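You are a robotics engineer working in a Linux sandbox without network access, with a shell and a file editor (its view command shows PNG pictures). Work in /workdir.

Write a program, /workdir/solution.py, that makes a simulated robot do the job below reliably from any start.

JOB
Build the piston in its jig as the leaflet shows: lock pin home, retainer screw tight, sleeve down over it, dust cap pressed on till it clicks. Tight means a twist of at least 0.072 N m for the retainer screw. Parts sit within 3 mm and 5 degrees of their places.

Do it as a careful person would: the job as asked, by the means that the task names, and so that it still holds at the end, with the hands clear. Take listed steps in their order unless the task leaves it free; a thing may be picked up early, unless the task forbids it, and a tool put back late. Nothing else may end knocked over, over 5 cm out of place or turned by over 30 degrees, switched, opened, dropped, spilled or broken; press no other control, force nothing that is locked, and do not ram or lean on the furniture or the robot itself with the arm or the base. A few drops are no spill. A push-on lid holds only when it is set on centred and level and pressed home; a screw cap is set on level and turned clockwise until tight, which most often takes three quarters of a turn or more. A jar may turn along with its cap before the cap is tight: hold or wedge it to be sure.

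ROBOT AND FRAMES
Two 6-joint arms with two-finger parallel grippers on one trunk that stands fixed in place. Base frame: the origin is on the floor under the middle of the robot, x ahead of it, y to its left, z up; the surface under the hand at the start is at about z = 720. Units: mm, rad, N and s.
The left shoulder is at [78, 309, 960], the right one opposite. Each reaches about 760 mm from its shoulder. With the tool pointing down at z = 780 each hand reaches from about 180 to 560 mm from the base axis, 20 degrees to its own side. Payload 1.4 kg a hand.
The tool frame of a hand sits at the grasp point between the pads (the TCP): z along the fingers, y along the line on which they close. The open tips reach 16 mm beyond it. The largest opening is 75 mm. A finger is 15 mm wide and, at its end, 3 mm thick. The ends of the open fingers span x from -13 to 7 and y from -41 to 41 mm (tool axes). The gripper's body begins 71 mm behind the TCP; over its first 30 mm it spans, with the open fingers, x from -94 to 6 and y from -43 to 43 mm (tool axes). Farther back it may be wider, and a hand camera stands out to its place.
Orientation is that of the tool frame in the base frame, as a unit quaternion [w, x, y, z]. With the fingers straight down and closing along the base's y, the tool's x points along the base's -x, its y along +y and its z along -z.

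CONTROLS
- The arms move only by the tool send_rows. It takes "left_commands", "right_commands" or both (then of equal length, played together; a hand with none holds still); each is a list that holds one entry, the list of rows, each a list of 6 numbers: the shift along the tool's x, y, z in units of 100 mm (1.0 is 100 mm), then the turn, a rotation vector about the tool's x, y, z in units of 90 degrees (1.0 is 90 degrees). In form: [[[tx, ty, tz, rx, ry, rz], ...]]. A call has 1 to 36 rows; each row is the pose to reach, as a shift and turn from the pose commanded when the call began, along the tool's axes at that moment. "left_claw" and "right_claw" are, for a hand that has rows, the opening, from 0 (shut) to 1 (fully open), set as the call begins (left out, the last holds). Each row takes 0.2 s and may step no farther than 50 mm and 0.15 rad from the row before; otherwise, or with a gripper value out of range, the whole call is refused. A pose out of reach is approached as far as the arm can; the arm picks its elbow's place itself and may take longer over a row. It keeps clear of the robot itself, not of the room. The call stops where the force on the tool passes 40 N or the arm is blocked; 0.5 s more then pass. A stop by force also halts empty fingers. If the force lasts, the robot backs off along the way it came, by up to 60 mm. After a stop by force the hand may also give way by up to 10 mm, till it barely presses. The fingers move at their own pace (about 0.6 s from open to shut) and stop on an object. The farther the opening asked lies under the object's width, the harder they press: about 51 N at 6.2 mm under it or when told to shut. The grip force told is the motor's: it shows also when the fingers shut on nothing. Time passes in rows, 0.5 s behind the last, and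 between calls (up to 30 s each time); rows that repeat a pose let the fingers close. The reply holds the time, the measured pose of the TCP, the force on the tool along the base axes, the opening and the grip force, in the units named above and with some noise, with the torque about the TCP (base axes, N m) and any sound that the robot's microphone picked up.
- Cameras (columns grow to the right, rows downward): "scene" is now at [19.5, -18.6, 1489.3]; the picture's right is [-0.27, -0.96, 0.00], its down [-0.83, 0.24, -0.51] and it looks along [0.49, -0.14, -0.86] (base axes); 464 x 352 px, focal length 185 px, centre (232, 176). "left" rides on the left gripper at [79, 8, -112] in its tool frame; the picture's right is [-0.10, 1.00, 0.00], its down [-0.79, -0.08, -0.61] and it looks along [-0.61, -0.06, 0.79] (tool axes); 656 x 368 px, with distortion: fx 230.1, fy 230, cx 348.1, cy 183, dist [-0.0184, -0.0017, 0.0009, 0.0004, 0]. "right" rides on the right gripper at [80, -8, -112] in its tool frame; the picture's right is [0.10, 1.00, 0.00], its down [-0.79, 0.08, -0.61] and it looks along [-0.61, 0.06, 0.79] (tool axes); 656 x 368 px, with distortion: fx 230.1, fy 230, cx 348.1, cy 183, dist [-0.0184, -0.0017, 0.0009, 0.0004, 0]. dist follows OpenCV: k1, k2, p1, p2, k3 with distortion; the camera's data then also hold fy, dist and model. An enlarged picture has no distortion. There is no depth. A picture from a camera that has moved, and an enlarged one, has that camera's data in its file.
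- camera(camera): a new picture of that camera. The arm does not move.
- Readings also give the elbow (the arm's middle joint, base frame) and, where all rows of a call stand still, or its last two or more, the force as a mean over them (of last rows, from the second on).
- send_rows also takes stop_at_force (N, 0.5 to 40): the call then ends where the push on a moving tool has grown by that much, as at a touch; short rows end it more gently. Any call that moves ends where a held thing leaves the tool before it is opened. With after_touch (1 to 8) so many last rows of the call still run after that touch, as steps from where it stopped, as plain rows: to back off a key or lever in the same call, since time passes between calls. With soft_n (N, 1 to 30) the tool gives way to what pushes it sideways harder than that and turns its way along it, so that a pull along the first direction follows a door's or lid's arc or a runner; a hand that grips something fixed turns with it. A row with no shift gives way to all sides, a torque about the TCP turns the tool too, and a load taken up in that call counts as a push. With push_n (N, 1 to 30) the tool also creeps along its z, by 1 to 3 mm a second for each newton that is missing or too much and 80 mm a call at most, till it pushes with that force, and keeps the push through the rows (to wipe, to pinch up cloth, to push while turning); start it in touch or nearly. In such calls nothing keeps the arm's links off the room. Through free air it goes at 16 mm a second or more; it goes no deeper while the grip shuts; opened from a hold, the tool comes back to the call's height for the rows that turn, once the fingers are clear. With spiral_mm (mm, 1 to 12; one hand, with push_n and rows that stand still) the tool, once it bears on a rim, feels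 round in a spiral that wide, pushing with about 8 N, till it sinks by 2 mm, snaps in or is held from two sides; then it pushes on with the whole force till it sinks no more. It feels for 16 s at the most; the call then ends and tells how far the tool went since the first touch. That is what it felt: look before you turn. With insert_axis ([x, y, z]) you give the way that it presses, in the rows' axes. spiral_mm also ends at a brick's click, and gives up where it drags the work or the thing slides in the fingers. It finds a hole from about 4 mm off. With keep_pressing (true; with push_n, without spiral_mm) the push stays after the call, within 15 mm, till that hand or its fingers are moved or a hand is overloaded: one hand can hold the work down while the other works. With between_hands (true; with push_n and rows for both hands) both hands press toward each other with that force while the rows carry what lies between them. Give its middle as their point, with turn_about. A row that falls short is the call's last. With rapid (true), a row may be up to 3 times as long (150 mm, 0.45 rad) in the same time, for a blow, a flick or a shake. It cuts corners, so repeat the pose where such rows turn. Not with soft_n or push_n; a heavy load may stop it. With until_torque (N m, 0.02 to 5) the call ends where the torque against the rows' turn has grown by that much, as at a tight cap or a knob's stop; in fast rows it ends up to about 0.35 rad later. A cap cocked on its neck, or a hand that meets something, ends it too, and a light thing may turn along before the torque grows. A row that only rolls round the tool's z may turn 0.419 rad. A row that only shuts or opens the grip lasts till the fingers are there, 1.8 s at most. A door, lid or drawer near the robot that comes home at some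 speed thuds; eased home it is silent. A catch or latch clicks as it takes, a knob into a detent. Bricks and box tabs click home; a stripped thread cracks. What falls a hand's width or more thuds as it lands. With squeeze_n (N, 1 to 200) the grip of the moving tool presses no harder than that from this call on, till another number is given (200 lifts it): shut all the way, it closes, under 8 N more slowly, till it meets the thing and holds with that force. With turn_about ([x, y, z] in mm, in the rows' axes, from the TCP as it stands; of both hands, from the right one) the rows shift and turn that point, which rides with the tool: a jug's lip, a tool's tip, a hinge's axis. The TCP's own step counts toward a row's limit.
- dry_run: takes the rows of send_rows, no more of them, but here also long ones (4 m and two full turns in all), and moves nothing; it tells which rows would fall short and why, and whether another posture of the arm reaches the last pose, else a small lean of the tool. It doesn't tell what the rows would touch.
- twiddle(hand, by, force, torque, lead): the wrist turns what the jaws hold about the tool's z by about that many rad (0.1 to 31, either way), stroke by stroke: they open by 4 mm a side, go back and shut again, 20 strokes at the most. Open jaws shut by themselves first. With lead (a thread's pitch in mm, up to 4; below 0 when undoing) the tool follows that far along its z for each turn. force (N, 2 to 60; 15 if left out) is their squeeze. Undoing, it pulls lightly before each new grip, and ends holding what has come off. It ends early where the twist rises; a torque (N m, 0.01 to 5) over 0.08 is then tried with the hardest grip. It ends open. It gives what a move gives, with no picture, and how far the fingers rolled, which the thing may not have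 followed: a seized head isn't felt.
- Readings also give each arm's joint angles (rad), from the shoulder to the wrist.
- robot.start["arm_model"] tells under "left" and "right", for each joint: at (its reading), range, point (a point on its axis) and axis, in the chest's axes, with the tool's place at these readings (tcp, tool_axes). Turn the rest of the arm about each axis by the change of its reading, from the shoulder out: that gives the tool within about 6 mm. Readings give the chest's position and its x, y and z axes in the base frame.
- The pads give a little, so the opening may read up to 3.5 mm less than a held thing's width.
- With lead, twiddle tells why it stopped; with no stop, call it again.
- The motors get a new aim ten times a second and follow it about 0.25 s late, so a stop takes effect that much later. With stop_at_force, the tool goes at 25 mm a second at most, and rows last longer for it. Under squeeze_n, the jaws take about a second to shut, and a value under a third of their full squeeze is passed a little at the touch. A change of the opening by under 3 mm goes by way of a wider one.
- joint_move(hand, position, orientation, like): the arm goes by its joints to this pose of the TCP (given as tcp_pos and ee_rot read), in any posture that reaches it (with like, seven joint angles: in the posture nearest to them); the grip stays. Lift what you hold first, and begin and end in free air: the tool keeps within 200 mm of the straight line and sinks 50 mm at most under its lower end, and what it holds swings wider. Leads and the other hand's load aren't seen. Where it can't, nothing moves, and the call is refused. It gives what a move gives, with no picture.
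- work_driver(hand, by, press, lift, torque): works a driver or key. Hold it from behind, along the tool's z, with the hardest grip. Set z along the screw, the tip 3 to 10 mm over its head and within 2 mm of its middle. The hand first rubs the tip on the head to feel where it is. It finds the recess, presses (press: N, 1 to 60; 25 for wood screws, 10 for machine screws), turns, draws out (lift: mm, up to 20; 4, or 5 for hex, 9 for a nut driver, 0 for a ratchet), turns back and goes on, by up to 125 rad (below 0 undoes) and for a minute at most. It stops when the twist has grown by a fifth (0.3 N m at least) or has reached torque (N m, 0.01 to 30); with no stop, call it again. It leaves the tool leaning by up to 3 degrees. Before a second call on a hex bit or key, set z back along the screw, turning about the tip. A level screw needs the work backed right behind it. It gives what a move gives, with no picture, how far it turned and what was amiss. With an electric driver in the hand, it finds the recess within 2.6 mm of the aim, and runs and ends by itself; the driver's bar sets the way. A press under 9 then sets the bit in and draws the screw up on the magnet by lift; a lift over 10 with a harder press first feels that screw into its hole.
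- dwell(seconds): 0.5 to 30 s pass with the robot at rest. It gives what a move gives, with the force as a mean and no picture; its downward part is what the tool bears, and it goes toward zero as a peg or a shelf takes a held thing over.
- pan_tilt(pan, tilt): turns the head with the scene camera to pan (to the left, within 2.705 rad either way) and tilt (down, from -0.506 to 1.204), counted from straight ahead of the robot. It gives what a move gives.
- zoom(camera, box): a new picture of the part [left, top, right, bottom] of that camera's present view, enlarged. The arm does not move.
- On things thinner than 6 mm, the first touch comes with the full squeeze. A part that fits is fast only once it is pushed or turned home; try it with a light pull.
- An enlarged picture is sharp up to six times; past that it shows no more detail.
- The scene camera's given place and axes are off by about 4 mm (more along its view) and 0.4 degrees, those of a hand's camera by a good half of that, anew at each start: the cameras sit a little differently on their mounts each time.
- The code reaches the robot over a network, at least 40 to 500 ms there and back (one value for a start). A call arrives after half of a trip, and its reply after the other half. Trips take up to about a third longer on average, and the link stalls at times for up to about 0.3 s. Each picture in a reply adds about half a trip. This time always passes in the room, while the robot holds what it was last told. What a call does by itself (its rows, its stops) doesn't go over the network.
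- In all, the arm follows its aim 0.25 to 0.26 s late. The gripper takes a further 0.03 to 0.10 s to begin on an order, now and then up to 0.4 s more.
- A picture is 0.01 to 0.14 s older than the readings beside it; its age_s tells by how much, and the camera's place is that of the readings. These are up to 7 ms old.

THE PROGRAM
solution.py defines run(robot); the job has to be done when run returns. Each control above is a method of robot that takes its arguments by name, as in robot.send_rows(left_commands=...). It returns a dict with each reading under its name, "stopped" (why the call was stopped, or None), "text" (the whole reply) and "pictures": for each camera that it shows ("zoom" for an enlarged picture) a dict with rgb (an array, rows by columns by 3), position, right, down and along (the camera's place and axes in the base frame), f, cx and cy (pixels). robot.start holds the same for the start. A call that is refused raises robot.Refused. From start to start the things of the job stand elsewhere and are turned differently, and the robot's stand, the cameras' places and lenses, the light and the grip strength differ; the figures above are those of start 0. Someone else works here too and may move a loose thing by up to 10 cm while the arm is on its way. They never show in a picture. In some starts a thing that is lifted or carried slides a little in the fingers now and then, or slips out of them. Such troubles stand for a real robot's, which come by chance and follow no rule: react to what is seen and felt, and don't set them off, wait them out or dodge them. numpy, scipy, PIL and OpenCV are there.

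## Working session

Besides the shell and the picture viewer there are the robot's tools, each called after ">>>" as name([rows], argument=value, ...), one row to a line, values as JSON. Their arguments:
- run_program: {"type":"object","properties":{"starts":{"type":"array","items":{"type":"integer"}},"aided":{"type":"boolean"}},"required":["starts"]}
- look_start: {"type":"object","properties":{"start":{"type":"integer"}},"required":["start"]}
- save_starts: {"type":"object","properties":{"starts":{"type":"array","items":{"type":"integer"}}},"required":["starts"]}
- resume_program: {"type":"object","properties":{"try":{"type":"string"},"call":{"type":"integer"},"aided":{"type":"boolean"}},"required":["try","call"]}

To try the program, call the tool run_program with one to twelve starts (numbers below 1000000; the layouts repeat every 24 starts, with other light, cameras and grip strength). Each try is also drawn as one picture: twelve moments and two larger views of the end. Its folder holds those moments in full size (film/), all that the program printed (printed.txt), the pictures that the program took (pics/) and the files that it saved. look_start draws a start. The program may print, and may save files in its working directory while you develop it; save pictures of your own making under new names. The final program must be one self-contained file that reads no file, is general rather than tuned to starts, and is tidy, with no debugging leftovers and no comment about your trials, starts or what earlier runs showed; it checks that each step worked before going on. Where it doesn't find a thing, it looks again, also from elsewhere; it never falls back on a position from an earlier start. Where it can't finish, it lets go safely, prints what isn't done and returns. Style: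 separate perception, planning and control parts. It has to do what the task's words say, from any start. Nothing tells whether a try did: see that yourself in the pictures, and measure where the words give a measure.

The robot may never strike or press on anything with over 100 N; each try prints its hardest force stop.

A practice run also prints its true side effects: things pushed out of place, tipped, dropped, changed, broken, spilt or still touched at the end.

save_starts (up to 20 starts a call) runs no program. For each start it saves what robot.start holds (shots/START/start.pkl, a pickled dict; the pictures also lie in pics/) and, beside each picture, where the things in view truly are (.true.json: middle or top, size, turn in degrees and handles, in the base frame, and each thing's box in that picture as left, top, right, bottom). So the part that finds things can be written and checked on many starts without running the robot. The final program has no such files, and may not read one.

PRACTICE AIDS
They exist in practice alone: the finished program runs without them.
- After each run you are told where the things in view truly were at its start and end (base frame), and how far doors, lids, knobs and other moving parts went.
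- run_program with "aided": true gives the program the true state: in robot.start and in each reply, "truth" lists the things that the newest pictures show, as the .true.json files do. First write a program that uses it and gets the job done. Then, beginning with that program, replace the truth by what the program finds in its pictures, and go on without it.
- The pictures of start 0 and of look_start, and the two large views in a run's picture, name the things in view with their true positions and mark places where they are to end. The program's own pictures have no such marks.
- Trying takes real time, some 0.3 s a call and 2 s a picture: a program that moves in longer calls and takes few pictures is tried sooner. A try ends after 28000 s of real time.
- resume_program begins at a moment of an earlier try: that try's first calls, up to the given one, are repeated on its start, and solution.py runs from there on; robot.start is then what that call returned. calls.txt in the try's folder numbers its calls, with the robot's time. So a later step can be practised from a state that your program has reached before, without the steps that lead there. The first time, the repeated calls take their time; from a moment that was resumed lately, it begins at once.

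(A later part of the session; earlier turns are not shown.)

```bash
cd /workdir; cat src/00_head.py src/10_geometry.py src/20_shapes.py src/21_things.py src/22_kinematics.py
```

```text
"""Builds the sleeved piston in its jig, in the order of the leaflet.

The file has five parts: geometry, models, perception, planning and control; the job itself comes last.
Lengths are in mm and angles in rad. The world frame is the base frame, set true on the jig.
"""
import contextlib
import functools
import itertools

import cv2
import numpy as np
from scipy.sparse.csgraph import dijkstra
from scipy.spatial import ConvexHull
from scipy.spatial.transform import Rotation


class Trouble(Exception):
    """A step did not work and may be tried again."""
# ======================================================================================================
# Geometry
# ======================================================================================================

X, Y, Z = np.eye(3)
CROSS = np.array([np.cross(np.eye(3), axis).ravel() for axis in (X, Y, Z)])
DEG = np.pi / 180
norm = np.linalg.norm


def unit(v):
    v = np.asarray(v, float)
    return v / np.maximum(norm(v, axis=-1, keepdims=True), 1e-12)


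def wrap(angle):
    return (angle + np.pi) % (2 * np.pi) - np.pi


def bearing(v):
    return np.arctan2(v[..., 1], v[..., 0])


def rotation(vector):
    vector = np.asarray(vector, float)
    angle = norm(vector, axis=-1)[..., None, None]
    K = (unit(vector) @ CROSS).reshape(vector.shape[:-1] + (3, 3))
    return np.eye(3) + np.sin(angle) * K + (1 - np.cos(angle)) * K @ K


def rotation_vector(R):
    return Rotation.from_matrix(R.reshape(-1, 3, 3)).as_rotvec().reshape(R.shape[:-1])


def frame(R=np.eye(3), p=(0, 0, 0)):
    """A pose, or a stack of poses, as 4 x 4 matrices."""
    R, p = np.asarray(R, float), np.asarray(p, float)
    T = np.zeros(np.broadcast_shapes(R.shape[:-2], p.shape[:-1]) + (4, 4))
    T[..., :3, :3], T[..., :3, 3], T[..., 3, 3] = R, p, 1
    return T


def shift(p):
    return frame(p=p)


def spin(axis, angle):
    return frame(rotation(np.multiply.outer(angle, axis)))


def inv(T):
    R = np.swapaxes(T[..., :3, :3], -1, -2)
    return frame(R, -(R @ T[..., :3, 3:])[..., 0])


def place(T, points):
    """The points, given in the frame T, in the frame that T is given in."""
    points = np.asarray(points, float)
    origin = T[..., :3, 3] if points.ndim == 1 else T[..., None, :3, 3]
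    return points @ np.swapaxes(T[..., :3, :3], -1, -2) + origin


def twist(x):
    x = np.asarray(x, float)
    return frame(rotation(x[..., 3:]), x[..., :3])


def untwist(T):
    return np.concatenate([T[..., :3, 3], rotation_vector(T[..., :3, :3])], -1)


def adjoint(T):
    """Carries a small twist from the frame T into the frame that T is given in."""
    R = T[:3, :3]
    return np.block([[R, np.cross(T[:3, 3], R.T).T], [np.zeros((3, 3)), R]])


def turn_between(a, b):
    axis = np.cross(a, b)
    return rotation(unit(axis) * np.arctan2(norm(axis), np.dot(a, b)))


def angle_between(a, b):
    return np.arccos(np.clip(np.sum(unit(a) * unit(b), -1), -1, 1))


def between(A, B, count):
    """Poses on the straight way from A to B, both included."""
    t = np.linspace(0, 1, count + 1)[:, None]
    turn = rotation_vector(B[:3, :3] @ A[:3, :3].T)
    return frame(rotation(t * turn) @ A[:3, :3], A[:3, 3] + t * (B[:3, 3] - A[:3, 3]))


DOWN = spin(Y, np.pi)


def leaning(heading, tilt):
    """A tool with level jaws: straight down, then leaned by tilt toward heading, away from its camera."""
    return spin(Z, heading) @ spin(Y, -np.asarray(tilt)) @ DOWN


def grid(*axes):
    """All combinations of the values, one array for each axis."""
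    return [a.ravel() for a in np.meshgrid(*axes, indexing="ij")]
# ======================================================================================================
# Models
# ======================================================================================================

HERE = np.eye(4)
ALONG_X = spin(Y, np.pi / 2)


def ring(radius, z, count, arc=(0, 2 * np.pi)):
    a = arc[0] + (arc[1] - arc[0]) * (np.arange(count) + 0.5) / count
    return np.c_[radius * np.cos(a), radius * np.sin(a), np.full(count, z)]


def spaced(a, b, gap):
    count = max(2, round(norm(np.subtract(b, a)) / gap))
    return np.linspace(a, b, 2 * count + 1)[1::2]


class Hull:
    """A convex body that blocks the view."""

    def __init__(self, corners, shrink=0.35):
        self.corners = np.asarray(corners, float)
        planes = np.unique(ConvexHull(self.corners).equations.round(5), axis=0)
        self.normals, self.offsets = planes[:, :3], planes[:, 3] + shrink

    def hides(self, eye, points):
        a, b = self.normals @ eye + self.offsets, points @ self.normals.T + self.offsets
        t = a / np.where(abs(a - b) < 1e-9, 1e-9, a - b)
        enters, leaves = np.where((a > 0) & (b <= 0), t, 0).max(1), np.where((a <= 0) & (b > 0), t, 1).min(1)
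        return (enters < leaves) & ~((a > 0) & (b > 0)).any(1)


class Prism:
    """A box whose upright edges are rounded, up to a cylinder; it is what the hands keep clear of."""

    def __init__(self, pose, half, corner=0.0):
        self.pose, self.half, self.corner = pose, np.asarray(half, float), corner

    def moved(self, T):
        return Prism(T @ self.pose, self.half, self.corner)

    def distance(self, points):
        out = abs((points - self.pose[:3, 3]) @ self.pose[:3, :3]) - self.half + [self.corner, self.corner, 0]
        side = norm(np.maximum(out[..., :2], 0), axis=-1) + np.minimum(out[..., :2].max(-1), 0) - self.corner
        return np.hypot(np.maximum(side, 0), np.maximum(out[..., 2], 0)) + np.minimum(np.maximum(side, out[..., 2]), 0)


class Shape:
    """The edges, coloured surfaces and solid bodies of a thing, in its own frame."""

    def __init__(self, gap=2.0):
        self.gap = gap
        self.edge_rows = np.zeros((0, 7))
        self.spots, self.spot_colours = np.zeros((0, 3)), []
        self.skin = np.zeros((0, 3))
        self.walls, self.hulls, self.prisms = [], [], []

    def edge(self, points, ways, weight):
        if weight:
            self.edge_rows = np.vstack([self.edge_rows, np.c_[points, ways, np.full(len(points), weight)]])

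    def line(self, a, b, weight=1.0):
        points = spaced(a, b, self.gap)
        self.edge(points, np.tile(unit(np.subtract(b, a)), (len(points), 1)), weight)

    def circle(self, radius, z, weight=1.0, T=HERE, arc=(0, 2 * np.pi)):
        points = ring(radius, z, max(10, round(radius * (arc[1] - arc[0]) / self.gap)), arc)
        self.edge(place(T, points), unit(np.cross(Z, points)) @ T[:3, :3].T, weight)

    def paint(self, colour, points):
        if colour:
            self.spots = np.vstack([self.spots, points])
            self.spot_colours += [colour] * len(points)

    def drum(self, radius, bottom, top, colour=None, rims=(1, 1), T=HERE, bore=0.0, opaque=True):
        self.circle(radius, bottom, rims[0], T)
        self.circle(radius, top, rims[1], T)
        self.walls.append((radius, spaced(bottom, top, self.gap), T))
        rims = np.vstack([ring(radius, bottom, 24), ring(radius, top, 24)])
        if opaque:
            self.hulls.append(Hull(place(T, rims)))
        self.prisms.append(Prism(T @ shift((bottom + top) / 2 * Z), [radius, radius, (top - bottom) / 2], radius))
        count = max(6, round(radius / self.gap))
        side = np.vstack([ring(radius, z, count) for z in spaced(bottom, top, 5 * self.gap)])
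        ends = [ring(r, z, count) for r in spaced(bore, radius, 5 * self.gap) for z in (bottom, top)]
        self.paint(colour, place(T, np.vstack([side] + ends * opaque)))
        self.skin = np.vstack([self.skin, place(T, np.vstack([rims[::2], side[::2]]))])

    def block(self, low, high, colour=None, corner=0.0, weights=(1, 1, 1)):
        """weights: of the lower, the upright and the upper edges."""
        low, high = np.array(low, float), np.array(high, float)
        corners = np.array(list(itertools.product(*zip(low, high))))
        for a, b in itertools.combinations(corners, 2):
            if np.count_nonzero(a - b) == 1:
                trim = unit(b - a) * max(corner, 1) * (a[2] == b[2])
                self.line(a + trim, b - trim, weights[1 if a[2] != b[2] else 0 if a[2] == low[2] else 2])
        self.hulls.append(Hull(corners))
        self.prisms.append(Prism(shift((low + high) / 2), (high - low) / 2, corner))
        steps = np.array(list(itertools.product([0, 0.2, 0.5, 0.8, 1], repeat=3)))
        self.paint(colour, low + steps[(steps % 1 == 0).sum(1) == 1] * (high - low))
        self.skin = np.vstack([self.skin, low + steps[(steps % 1 == 0).sum(1) > 1] * (high - low)])

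    def edges(self, eye):
        """Rows of point, direction and weight, with the outlines of the round bodies as seen from eye."""
        rows = [self.edge_rows]
        for radius, heights, T in self.walls:
            local = (eye - T[:3, 3]) @ T[:3, :3]
            away = max(np.hypot(local[0], local[1]), 1e-6)
            for a in bearing(local) + np.array([-1, 1]) * np.arccos(min(1, radius / away)):
                points = place(T, [radius * np.cos(a), radius * np.sin(a), 0]) + heights[:, None] * T[:3, 2]
                rows.append(np.c_[points, np.tile(np.r_[T[:3, 2], away > 1.05 * radius], (len(points), 1))])
        return np.vstack(rows)

    def hides(self, eye, points):
        hidden = np.zeros(len(points), bool)
        for hull in self.hulls:
            hidden |= hull.hides(eye, points)
        return hidden
TABLE = 720.0
PEDESTALS = {"seal": -25.0, "retainer": 55.0}


def jig_shape():
    """From the foot of the post; the pin's hole faces -x and the slot runs along y."""
    s = Shape(3.0)
    s.block([-62.5, -65.5, 0], [50.6, 65.5, 10.1], "orange", 6, (0.3, 0, 1))
    s.block([-30.84, -34.96, 10.1], [30.84, 34.96, 57.7], "blue")
    for x in (-59.8, -48):
        s.line([x, -33, 10.1], [x, 33, 10.1])
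    for y in (-33, 33):
        s.line([-59.8, y, 10.1], [-48, y, 10.1])
    for radius in (9.17, 5.36):
        s.circle(radius, -30.84, 1.5, shift(33.5 * Z) @ ALONG_X)
    s.drum(23.75, 57.7, 80, rims=(0, 0))
    for middle, z in itertools.product((0, np.pi), (57.7, 80)):
        s.circle(23.75, z, arc=(middle - 1.15, middle + 1.15))
    for x in (-7.74, 7.74):
        s.line([x, -19, 80], [x, 19, 80])
    return s


def rod_shape(disc=23.55, thick=7.0, boss=8.4, top=11.9, drop=46.4, eye=19.6, half=6.1, race=13.2, hub=8.2,
              bore=6.0, wide=9.9, narrow=5.7, bend=8.0, web=4.1, tap=2.9):
    """From the underside of the disc, z toward the boss, x along the eye's bore."""
    s = Shape()
    s.drum(disc, 0, thick, "metal", bore=8)
    s.drum(boss, thick, top, rims=(0.5, 1))
    s.circle(tap, top)
    E = shift(-drop * Z) @ ALONG_X
    s.drum(eye, -half, half, "metal", T=E, bore=6)
    for x in (-half, half):
        for radius, weight in ((race, 1), (hub, 1), (bore, 0.5)):
            s.circle(radius, x, weight, E)
    side = [(wide, 0), (wide, -bend), (narrow, 18.5 - drop)]
    for x, y in itertools.product((-web, web), (-1, 1)):
        for (y0, z0), (y1, z1) in zip(side, side[1:]):
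            s.line([x, y * y0, z0], [x, y * y1, z1])
    s.hulls.append(Hull([[x, y * w, z] for x in (-web, web) for y in (-1, 1) for w, z in side]))
    s.prisms.append(Prism(shift(-14 * Z), [web, wide, 14]))
    return s


def pin_shape(shaft=5.15, length=57.0, point=4.15, knob=11.25, back=23.3, chamfer=1.5, face=10.0):
    """From the knob's shoulder, z toward the point."""
    s = Shape(1.6)
    s.drum(shaft, 0, length - 1.2, "metal", rims=(0.5, 0))
    s.circle(point, length)
    s.drum(knob, chamfer - back, -chamfer, "red", rims=(0.6, 0.6))
    s.circle(face, -back)
    s.circle(face, 0)
    return s


def seal_shape(outer=24.3, inner=22.75, height=6.9, hole=9.2, floor=2.35, foot=24.3):
    s = Shape()
    s.drum(outer, 0, height, "brown", rims=(0, 1), opaque=False)
    s.circle(foot, 0)
    s.circle(inner, height, 0.5)
    s.circle(hole, floor)
    s.hulls.append(Hull(np.vstack([ring(outer, 0, 24), ring(outer, floor, 24)])))
    s.paint("brown", np.vstack([ring(r, floor, 16) for r in (13, 19)]))
    return s


def retainer_shape(radius=22.1, low=0.65, high=7.25, top=7.8, groove=12.95, hole=3.75):
    s = Shape()
    s.drum(radius, low, high, "grey", bore=5)
    s.circle(groove, top, 0.7)
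    s.circle(hole, top, 2)
    return s


def screw_shape(shank=2.42, length=11.4, head=4.4, rim=3.0, crown=3.64, top=3.95, recess=2.8):
    """From the underside of the head, z toward the recess."""
    s = Shape(0.7)
    s.drum(shank, -length, 0, "metal", rims=(1, 0))
    s.drum(head, 0, rim, "metal")
    s.circle(crown, top, 0.5)
    s.circle(recess, top, 0.5)
    return s


def sleeve_shape(body=27.8, flange=29.6, height=52.2, under=48.7, mouth=27.1):
    s = Shape(2.5)
    s.drum(body, 0, under, "dark", rims=(1, 0), bore=25)
    s.drum(flange, under, height, rims=(0.5, 1))
    s.circle(mouth, height)
    return s


def cap_shape(brim=29.9, under=4.8, upper=6.4, knob=10.9, shoulder=17.2, crown=9.35, top=19.0, plug=24.5):
    s = Shape()
    s.drum(plug, 0, under, rims=(0.5, 0))
    s.drum(brim, under, upper, "red", bore=10)
    s.drum(knob, upper, shoulder, "red", rims=(0.5, 0.7))
    s.circle(crown, top, 0.5)
    return s


def board_shape(long=95.0, wide=45.0, thick=12.0):
    s = Shape(5.0)
    s.block([-long, -wide, 0], [long, wide, thick], "white", 6, (0.3, 0, 1))
    s.prisms += [Prism(shift([x, 0, 16]), [17, 17, 5], 17) for x in PEDESTALS.values()]
    return s


def stand_shape(deep=35.0, wide=52.5, height=70.0):
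    """The block that holds the driver."""
    s = Shape(4.0)
    s.block([-deep, -wide, 0], [deep, wide, height], "dark", weights=(1, 0.6, 1))
    return s


def fork_shape(half=36.0, thick=5.5, post=17.2, height=75.0):
    s = Shape(4.0)
    s.block([-half, -half, 0], [half, half, thick], "dark", 2, (1, 0, 0.6))
    s.drum(post, thick, height, "dark", rims=(0.3, 0.6))
    return s


def rest_shape(long=41.0, wide=22.0, thick=3.0):
    s = Shape(4.0)
    s.block([-long, -wide, 0], [long, wide, thick], "dark", 2, (1, 0, 0.6))
    s.prisms.append(Prism(shift(8 * Z), [long - 5, 14, 8]))
    return s


def driver_shape(deep=21.0, wide=21.0, low=99.5, top=208.0, fillet=7.3, panel=12.6, panel_low=114.3, panel_top=177.6,
                 nose=14.1, chin=82.1, neck=74.0, collar=6.8, bit=3.2, taper=6.0):
    """From the point of the bit, z up the body; the way bar runs along x."""
    s = Shape(2.5)
    inner = np.array(list(itertools.product((fillet - deep, deep - fillet), (fillet - wide, wide - fillet),
                                            (low + fillet, top - fillet))))
    ball = unit(list(itertools.product((0, 0.45, 1), repeat=3))[1:]) * fillet
    s.hulls.append(Hull(np.vstack([c + ball * np.sign(c - inner.mean(0)) for c in inner]), 0.1))
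    for a, b in itertools.combinations(inner, 2):
        if np.count_nonzero(a - b) == 1:
            s.walls.append((fillet, spaced(0, norm(b - a), s.gap), frame(turn_between(Z, unit(b - a)), a)))
    s.prisms += [Prism(shift((low + top) / 2 * Z), [deep, wide, (top - low) / 2], fillet),
                 Prism(shift(90 * Z), [27, 4, 5])]
    s.paint("yellow", [[x * deep, y, z] for x in (-1, 1) for y in (-12, 0, 12) for z in spaced(low, top, 15)])
    s.paint("yellow", [[x, y * wide, z] for x in (-15, 15) for y in (-1, 1) for z in spaced(low, top, 15)])
    s.skin = np.array([[x * deep, y * wide, z] for x in (-1, 1) for y in (-1, 1) for z in np.linspace(low, top, 6)])
    for y in (-wide, wide):
        corners = [[-panel, y, panel_low], [panel, y, panel_low], [panel, y, panel_top], [-panel, y, panel_top]]
        for a, b in zip(corners, np.roll(corners, 1, 0)):
            s.line(a, b, 1.5)
    s.drum(nose, chin, low, rims=(0.3, 0))
    s.hulls.append(Hull(np.vstack([ring(nose, chin, 16), ring(collar, neck, 16)])))
    s.circle(collar, neck, 0.5)
    s.drum(bit, taper, neck, rims=(0, 0))
    s.skin = np.vstack([s.skin, [0, 0, 0]])
    return s


@functools.lru_cache(None)
def hand_shape(opening):
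    """The fingers and the gripper's body in the tool's frame; the fingers' straight side faces the hand's camera."""
    s = Shape(1.5)
    front, back, tip, knee = 6.6, -5.8, 16.0, -10.7
    for side in (-1, 1):
        def at(x, out, z):
            return [x, side * (opening / 2 + out), z]

        s.line(at(front, 0.3, tip), at(front, 2.3, tip), 3)
        s.line(at(front - 1.5, 0, tip), at(back + 1, 0, tip), 2)
        s.line(at(back - 2, 0, tip - 2), at(-45, 1, -33))
        s.line(at(front, 2.8, tip - 1), at(front, 7.5, knee))
        s.line(at(front, 7.5, knee), at(front, 19.9, -40))
        end = ((front, tip, 2.6), (back, tip, 2.6), (-28, knee, 3), (front, knee, 7.5))
        root = ((front, knee, 7.5), (-28, knee, 3), (-80, -62, 12), (front, -40, 19.9), (front, -71, 27))
        s.hulls.append(Hull([at(x, out, z) for x, z, wide in end for out in (0, wide)]))
        s.hulls.append(Hull([at(x, out, z) for x, z, wide in root for out in (1, wide)]))
    s.hulls.append(Hull(list(itertools.product((-94, 6), (-43, 43), (-71, -101)))))
    s.skin = s.edge_rows[:, :3]
    return s
class Kinematics:
    """One arm as its motors know it. Angles count from the posture with the upper arm up and the tool down."""

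    JOINTS = [0, 1, 3, 4, 5, 6]
    REST = np.array([0, 0, 1, 1, 1, 0]) * np.pi / 2
    AXES = np.array([Z, Y, Y, Y, X, Z])

    def __init__(self, model, chest):
        at, span, points, axes = (np.array(model[k])[self.JOINTS] for k in ("at", "range", "point", "axis"))
        T = chest
        for i in range(6):
            axis, point = unit(axes[i]), points[i].copy()
            axes[i], points[i] = T[:3, :3] @ axis, place(T, point)
            T = T @ shift(point) @ spin(axis, self.REST[i] - at[i]) @ shift(-point)
        self.sign = np.sign(np.sum(axes * self.AXES, 1))
        self.low, self.high = np.sort(self.sign[:, None] * (span - self.REST[:, None]), 1).T
        wrist = np.array([points[5, 0], 0, points[4, 2]])
        self.base = points[0] * [1, 1, 0]
        self.links = np.diff([self.base, *points[1:4], wrist], axis=0) * [1, 0, 1]
        self.reach = (place(T, model["tcp"]) - wrist) * [-1, 0, -1]

    def from_readings(self, joints):
        return self.sign * (np.array(joints)[self.JOINTS] - self.REST)

    def to_readings(self, q):
        return np.insert(self.sign * q + self.REST, 2, 0).tolist()

    def chain(self, q):
        """The tool's pose, and each joint's axis and a point on it; q may be a stack of postures."""
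        q = np.asarray(q, float)
        R, p = np.eye(3), self.base + np.zeros(q.shape[:-1] + (3,))
        axes, points = [], []
        for i in range(6):
            R = R @ rotation(q[..., i, None] * self.AXES[i])
            axes.append(R @ self.AXES[i])
            points.append(p)
            if i < 4:
                p = p + R @ self.links[i]
        R = R @ DOWN[:3, :3]
        return frame(R, p + R @ self.reach), np.stack(axes, -2), np.stack(points, -2)

    def pose(self, q):
        return self.chain(q)[0]

    def jacobian(self, q, point=(0, 0, 0)):
        """Shift of a point of the tool and turn of the tool (rows) for a turn of each joint (columns)."""
        T, axes, points = self.chain(q)
        return np.vstack([np.cross(axes, place(T, point) - points).T, axes.T])

    def solve(self, T):
        """The posture for a pose or for a stack of poses; NaN where the arm is too short."""
        R = T[..., :3, :3]
        wrist = T[..., :3, 3] - R @ self.reach - self.base
        swing = bearing(wrist)
        R = rotation(-swing[..., None] * Z) @ R @ DOWN[:3, :3]
        pitch = np.arctan2(R[..., 0, 2], R[..., 2, 2])
        yaw, roll = -np.arcsin(np.clip(R[..., 1, 2], -1, 1)), np.arctan2(R[..., 1, 0], R[..., 1, 1])
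        shoulder, upper, fore, neck = self.links[:, 2] + 1j * self.links[:, 0]
        span = wrist[..., 2] + 1j * norm(wrist[..., :2], axis=-1) - shoulder - neck * np.exp(1j * pitch)
        cosine = (abs(span) ** 2 - abs(upper) ** 2 - abs(fore) ** 2) / (2 * abs(upper * fore))
        elbow = np.arccos(np.where(abs(cosine) < 1, cosine, np.nan)) - np.angle(fore / upper)
        with np.errstate(invalid="ignore"):
            lift = np.angle(span / (upper + fore * np.exp(1j * elbow)))
        return np.stack([swing, lift, elbow, wrap(pitch - lift - elbow), yaw, roll], -1)

    def slack(self, q):
        """How far a posture keeps from the joints' ends, from a stretched elbow and from a locked wrist."""
        low = np.maximum(self.low, [-2.2, -9, -1.2, -9, -1.35, -9])
        high = np.minimum(self.high, [2.2, 9, 9, 9, 1.35, 9])
        return np.nan_to_num(np.minimum(q - low, high - q).min(-1), nan=-1)

    def nearest(self, q, T, weights=(12, 12, 12, 1200, 1200, 1200), trust=1500):
        """Joint angles refined by a reading of the tool's pose, which is finer than their own."""
        A, weights = self.pose(q), np.array(weights)
        miss = np.r_[T[:3, 3] - A[:3, 3], rotation_vector(T[:3, :3] @ A[:3, :3].T)] * weights
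        J = self.jacobian(q) * weights[:, None]
        return q + np.linalg.solve(J.T @ J + np.eye(6) * trust ** 2, J.T @ miss)
```

```bash
cd /workdir; cat src/23_parts.py src/24_arm_model.py
```

```text
class Kind:
    """What is known beforehand of a thing: its shape, its telling colour and the ways it can lie on the table."""

    def __init__(self, shape, colour, rests=(HERE,), turns=1, least=0.3):
        self.shape, self.colour, self.rests, self.least = shape, colour, rests, least
        self.turns = turns
        low, high = shape.skin.min(0), shape.skin.max(0)
        self.middle = (low + high) / 2
        self.stable = [rest for rest in rests if place(rest, shape.skin)[:, 2].min() < 2][:2]
        self.radius = norm(shape.skin - self.middle, axis=1).max()

    def lying(self, rest, spot, headings):
        """Poses of the thing in that rest, with its middle over the spot."""
        middle = place(rest, self.middle) * [1, 1, 0]
        return shift([spot[0], spot[1], TABLE]) @ spin(Z, np.asarray(headings, float)) @ shift(-middle) @ rest

    def headings(self, rest):
        """The headings that have to be tried to find it in that rest; turns is its symmetry, 0 for a round thing."""
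        if abs(rest[2, 2]) < 0.99:
            return np.arange(24) * np.pi / 12
        return np.arange(-180, 180, 8 * self.turns) * DEG / self.turns if self.turns else np.zeros(1)


def on_side(height, rise, roll=0.0):
    return shift(height * Z) @ spin(Y, (90 - rise) * DEG) @ spin(Z, roll * DEG)


KINDS = {
    "jig": Kind(jig_shape(), "orange", least=0.4),
    "stand": Kind(stand_shape(), "dark", turns=2),
    "driver": Kind(driver_shape(), "yellow", [shift(18 * Z)], turns=2, least=0.2),
    "board": Kind(board_shape(), "white", turns=2),
    "fork": Kind(fork_shape(), "dark", turns=4),
    "rest": Kind(rest_shape(), "dark", turns=2),
    "cap": Kind(cap_shape(), "red", turns=0),
    "sleeve": Kind(sleeve_shape(), "dark", turns=0, least=0.22),
    "seal": Kind(seal_shape(), "brown", [shift(22 * Z), HERE], turns=0),
    "retainer": Kind(retainer_shape(), "grey", [shift(21 * Z), HERE], turns=0),
    "pin": Kind(pin_shape(), "red", [on_side(11.2, -6)], turns=0, least=0.2),
    "rod": Kind(rod_shape(), "metal", [on_side(23.5, 4.5, 90), on_side(22.8, 15), on_side(23.2, 9, 45),
                                       on_side(23.2, 9, -45)], turns=2, least=0.2),
    "screw": Kind(screw_shape(), "metal", [shift(11.7 * Z), on_side(4.35, 10)], turns=0, least=0.15),
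}


CORNERS = np.array([[-5.8, 0, 16], [6.6, 0, 16]])


def by_corner(low, tilts=range(-20, 51, 5), depth=6.2):
    """Grasps from above on an upright round thing, with the fingers' lowest corner at the height low."""
    tilts = np.array(tilts) * DEG
    aside = np.maximum(0.5, depth * (1 - abs(tilts) / (45 * DEG))) * np.where(tilts < 0, 1, -1)
    corner = CORNERS[(tilts >= 0).astype(int)]
    return shift(np.outer(aside, X) + low * Z) @ leaning(0, tilts) @ shift(-corner)


def by_pad(height, pad, tilts):
    """Grasps that put a point of the pads on the thing's axis at that height."""
    return shift(height * Z) @ leaning(0, np.array(tilts) * DEG) @ shift(-np.array(pad, float))


def by_ends(height, away):
    """Grasps with the jaws along the thing's axis and the fingertips so far away from it."""
    return shift(height * Z) @ spin(X, np.array([-90, 90]) * DEG) @ shift([-0.4, 0, -16 - away])


def by_tips(height, facing):
    """Poses of shut fingers whose foremost corner bears on the middle of a thing's end."""
    tilt, roll = grid(np.arange(0, 61, 10) * DEG, np.arange(0, 360, 30) * DEG)
    turned = spin(Y, tilt) @ spin(Z, roll)
    corners = np.array(list(itertools.product((-5.3, 6.1), (-2, 2), [16])))
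    weights = np.exp(2 * place(turned, corners)[..., 2])
    return shift(height * Z) @ facing @ turned @ shift(-weights @ corners / weights.sum(1, keepdims=True))


class Hold:
    """One way to hold a part: the tool's poses in the part's frame, turned about its axis; alike ones share a key."""

    def __init__(self, width, grasps, turns=range(0, 360, 10), round_part=True, seats=True, leeway=3.0):
        self.width, self.seats, self.leeway = width, seats, leeway
        index, turns = grid(np.arange(len(grasps)), np.array(turns))
        self.grasps = spin(Z, turns * DEG) @ grasps[index]
        self.alike = index * 360 + (0 if round_part else turns % 180)

    def least_alike(self, cost):
        """For each grasp, the least cost among the grasps that differ from it only by the part's symmetry."""
        least = np.empty_like(cost)
        for key in np.unique(self.alike):
            least[..., self.alike == key] = cost[..., self.alike == key].min(-1, keepdims=True)
        return least


class Part:
    """How a thing is held, and how it goes into its seat on the thing named on.

    tip is the point that goes in first, entry how far before the seat that happens, short how far before the seat
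    the fingers let go, tolerance how exactly the tip has to be aimed (mm, degrees), and force how hard it may be pushed.
    ledge is the height over the seat of what lies under the fingertips, and back the place of the end that is pushed.
    """

    def __init__(self, name, holds, on, seat, tip, entry, short=0.0, tolerance=(0.55, 1.4), force=4.0, squeeze=200,
                 ledge=-99.0, back=None):
        self.name, self.holds, self.on, self.seat = name, holds, on, seat
        self.tip, self.entry, self.short, self.tolerance = tip * Z, entry, short, np.multiply(tolerance, [1, DEG])
        self.force, self.squeeze, self.ledge = force, squeeze, ledge
        self.slack = 1.5 + entry / 30
        self.inward = Z if tip > 0 else -Z
        self.shown = (back or 0.0) * Z
        self.push = back and Hold(0.0, by_tips(back, HERE if tip > 0 else DOWN), range(0, 360, 20))

    def before(self, seat, distance):
        return seat @ shift(-distance * self.inward)

    def let_go_at(self, grip):
        """How far before the seat the fingers have to let go, with the part held like that."""
        return max(self.short, self.ledge + 0.5 - place(inv(grip), CORNERS)[:, 2].min())


ALL_ROUND = range(-180, 180, 10)
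SIDEWAYS = [*range(-140, -44, 10), *range(49, 141, 7)]
ROD_HOLDS = [Hold(47.1, by_pad(3.5, (1, 0, 9), [*range(-130, -39, 10), *range(0, 137, 8)]), round_part=False),
             Hold(12.2, by_pad(-46.4, (0, 0, 4), ALL_ROUND), (90, 270), False, False),
             Hold(39.2, by_pad(-46.4, (0.5, 0, 11), ALL_ROUND), (0, 180), False, False),
             Hold(7.1, by_ends(3.55, 12), round_part=False, seats=False)]
PIN_HOLDS = [Hold(22.5, by_pad(-13.5, (0.5, 0, 10.5), SIDEWAYS)), Hold(23.3, by_ends(-11.65, 5.8), seats=False)]
SCREW_HOLDS = [Hold(8.8, by_corner(-2.0), leeway=1.4)]
TURNING = by_corner(0.0, range(5, 56, 5), 5.0)
PARTS = {part.name: part for part in (
    Part("rod", ROD_HOLDS, "jig", shift(80 * Z), -66.0, 66.0, short=4.0, tolerance=(0.8, 0.9), force=8),
    Part("pin", PIN_HOLDS, "jig", shift([-30.84, 0, 33.5]) @ ALONG_X, 57.0, 57.0, short=22.0, tolerance=(0.65, 1.4),
         force=6, back=-23.3),
    Part("seal", [Hold(48.6, by_corner(1.0), leeway=1.7)], "rod", shift(7.0 * Z), 0.0, 4.9, squeeze=25),
    Part("retainer", [Hold(44.2, by_corner(3.0), leeway=1.3)], "seal", shift(2.35 * Z), 0.0, 4.55, squeeze=25, ledge=4.55),
    Part("screw", SCREW_HOLDS, "retainer", shift(7.8 * Z), -11.4, 11.4, short=6.0, tolerance=(0.7, 2.0), squeeze=25,
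         ledge=0.0),
    Part("sleeve", [Hold(59.2, by_corner(38.0))], "seal", shift(-29.3 * Z), 0.0, 36.4, tolerance=(0.55, 1.0), force=20),
    Part("cap", [Hold(21.8, by_corner(9.0), leeway=2.0)], "sleeve", shift(47.4 * Z), 0.0, 4.8, short=2.5,
         tolerance=(0.65, 1.5), back=19.0),
)}


class Bench:
    """Where the things are believed to be."""

    def __init__(self):
        self.poses = {}
        self.mounted = ["jig"]
        self.shapes = {name: kind.shape for name, kind in KINDS.items()}

    def add(self, name, shape, T):
        self.shapes[name], self.poses[name] = shape, T

    def middle(self, name):
        return place(self.poses[name], KINDS[name].middle)

    def seat(self, part):
        return (self.poses[part.on] if part.on in self.mounted else self.seat(PARTS[part.on])) @ part.seat

    def misfit(self, part):
        """How far a part lies before its seat, how far beside the seat's axis, and how much it leans."""
        if part.name not in self.poses:
            return np.full(3, np.inf)
        T = inv(self.seat(part)) @ self.poses[part.name]
        return np.array([-T[:3, 3] @ part.inward, norm(T[:2, 3]), angle_between(T[:3, 2], Z)])

    def has_entered(self, part):
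        return (self.misfit(part) < [part.entry - 1, 3.5, 8 * DEG]).all()

    def is_home(self, part):
        return (abs(self.misfit(part)) < [1.2, 2.5, 4 * DEG]).all()

    def mount(self, part):
        """Notes that a part sits level in its seat."""
        seat = self.seat(part)
        T = inv(seat) @ self.poses[part.name]
        self.poses[part.name] = seat @ shift(T[:3, 3] * [1, 1, 0]) @ spin(Z, bearing(T[:3, 0]))
        self.mounted.append(part.name)

    def things(self, but=()):
        return [(self.shapes[name], T) for name, T in self.poses.items() if name not in but]

    def prisms(self, but=()):
        return [prism.moved(T) for shape, T in self.things(but) for prism in shape.prisms]

    def turn_board(self):
        """The board looks alike from both ends; what stands on its pedestals tells them apart."""
        for name, x in PEDESTALS.items():
            if name in self.poses and "board" in self.poses:
                if norm(place(inv(self.poses["board"]), self.poses[name][:3, 3]) - [-x, 0, 22]) < 8:
                    self.poses["board"] = self.poses["board"] @ spin(Z, np.pi)
def hand_balls(opening):
    """Balls (x, y, z, radius) that cover a hand, in the tool's frame; the fingertips are covered closely."""
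    balls = [[x, y, -88, 26] for x in (-76, -44, -12) for y in (-26, 26)]
    balls += [[-44, 0, z, 36] for z in (-115, -145)] + [[86, 0, -120, 26], [48, 0, -124, 16], [18, 0, -128, 16]]
    for side in (-1, 1):
        finger = [[x, 1.3, 14.7, 1.3] for x in (5.3, -0.5, -5.5)] + [[x, 1.9, 9, 1.9] for x in (4.7, -3, -10.5)]
        finger += [[x, 2.6, 2, 2.6] for x in (4, -6, -15)] + [[x, 3.5, -7, 3.5] for x in (3, -9, -21)]
        finger += [[x, 5.5, -18, 5.5] for x in (1, -14, -28)] + [[x, 8, -33, 8] for x in (-1, -19, -37)]
        finger += [[x, 14, -55, 14] for x in (-6, -29, -52)] + [[-73, 14, -60, 13]] + [[-87, y, -59, 9.5] for y in (7, 21)]
        balls += [[x, side * (opening / 2 + y), z, r] for x, y, z, r in finger]
    return np.array(balls, float)


class ArmModel:
    """Where an arm truly is for given readings. Its errors are learned from the hand's pictures of the jig."""

    SLACK = np.array([0.15, 0.08, 0, 0, 0.09, 0.09]) * DEG
    SAG = np.array([0, 0, 0, 1, 1, 1]) * 5.8e-3 * DEG
    SPREAD = np.r_[np.array([1, 1, 1.2, 2.5, 2.5, 2.5]) * DEG, [15] * 3, [DEG] * 3, [2] * 3, [0.5 * DEG] * 3]
    SCATTER = np.array([0.06, 0.06, 0.06, 0.1, 0.1, 0.1]) * DEG
    WEIGHT_AT = np.array([-35.0, 0, -110])

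    def __init__(self, kinematics, mount):
        self.kinematics, self.mount = kinematics, mount
        self.errors = np.zeros(18)
        self.trim = np.zeros(6)
        self.sights = []

    def chain(self, q, errors=None):
        """The true pose of the tool, and each joint's axis and a point on it."""
        errors = self.errors + np.r_[self.trim, np.zeros(12)] if errors is None else errors
        T, axes, points = self.kinematics.chain(q)
        lever = np.sum(axes * np.cross(Z, place(T, self.WEIGHT_AT)[..., None, :] - points), -1)
        T, axes, points = self.kinematics.chain(q + errors[:6] + self.SAG * lever)
        base = shift(400 * X + 800 * Z) @ twist(errors[6:12]) @ shift(-400 * X - 800 * Z)
        return base @ T @ twist(errors[12:]), axes, place(base, points)

    def tool(self, q):
        return self.chain(q)[0]

    def solve(self, T, rounds=3):
        """The posture that truly brings the tool to a pose, or to each of a stack of poses; NaN if out of reach."""
        q = self.kinematics.solve(T)
        guess = np.where(np.isnan(q), [0, 1, -1, -0.5, 0, 0], q)
        for _ in range(rounds):
            q = self.kinematics.solve(T @ inv(self.tool(guess)) @ self.kinematics.pose(guess))
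            guess = np.where(np.isnan(q), guess, q)
        return q

    def balls(self, q, opening, extra=np.zeros((0, 4))):
        """Centres and radii of the balls that cover the arm, its hand and what that holds."""
        T, axes, points = self.chain(q)
        shoulder, elbow, wrist, neck = (points[..., i, :] for i in (1, 2, 3, 4))
        bend = elbow + 60 * unit(np.cross(wrist - elbow, axes[..., 2, :]))
        arm = [(shoulder + t * (elbow - shoulder), 58) for t in (0.3, 0.65, 1)]
        arm += [(bend + t * (wrist - bend), r) for t, r in ((0.15, 60), (0.4, 45), (0.6, 42), (0.8, 42), (1, 45))]
        arm += [(neck, 45), (neck + 55 * axes[..., 4, :], 48)]
        hand = np.vstack([hand_balls(opening), extra])
        centres = np.concatenate([np.stack([c for c, _ in arm], -2), place(T, hand[:, :3])], -2)
        return centres, np.r_[[r for _, r in arm], hand[:, 3]]

    def motion(self, q, point):
        """Shift of a point of the room that rides with the tool, and the tool's turn, for a turn of each joint."""
        return self.kinematics.jacobian(q, place(inv(self.tool(q)), point))

    def doubt(self, q, point, scale=1.0):
        """Covariance of that shift and turn, as the joints' play leaves it."""
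        J = self.motion(q, point) * self.SCATTER
        return (J @ J.T + np.diag([0.15] * 3 + [0.0003] * 3) ** 2) * scale ** 2

    def learn(self, q, camera, jig, information):
        """Takes in a camera pose that was measured on the jig, with the information on the jig's apparent pose."""
        covariance = np.linalg.inv(information + 1e-4 * np.eye(6)) + self.doubt(q, jig[:3, 3])
        self.sights.append((q, inv(camera) @ jig, np.linalg.cholesky(np.linalg.inv(covariance)).T))
        postures, seen, roots = (np.array(column) for column in zip(*self.sights))

        def misses(errors):
            off = untwist(inv(jig) @ self.chain(postures, errors)[0] @ self.mount @ seen)
            return (roots @ off[..., None])[..., 0]

        weights = np.ones((len(postures), 1))
        for _ in range(5):
            miss = misses(self.errors)
            J = np.array([((misses(self.errors + 1e-3 * step) - miss) * weights).ravel() for step in np.diag(self.SPREAD)]).T * 1e3
            pull = J.T @ (miss * weights).ravel() + self.errors / self.SPREAD
            self.errors = self.errors - self.SPREAD * np.linalg.solve(J.T @ J + np.eye(18), pull)
            weights = (1 + (misses(self.errors) ** 2).mean(1, keepdims=True) / 6) ** -0.5
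        self.trim = np.zeros(6)
        return np.sqrt((misses(self.errors) ** 2).mean(1))

    def set_true(self, q, T):
        """Trims the joints' errors so that this posture gives that pose of the tool."""
        for _ in range(2):
            A = self.tool(q)
            miss = np.r_[T[:3, 3] - A[:3, 3], rotation_vector(T[:3, :3] @ A[:3, :3].T)]
            weights = np.repeat([10, 500], 3)
            J = self.kinematics.jacobian(q) * weights[:, None]
            self.trim = self.trim + np.linalg.solve(J.T @ J + 1e4 * np.eye(6), J.T @ (miss * weights))
```

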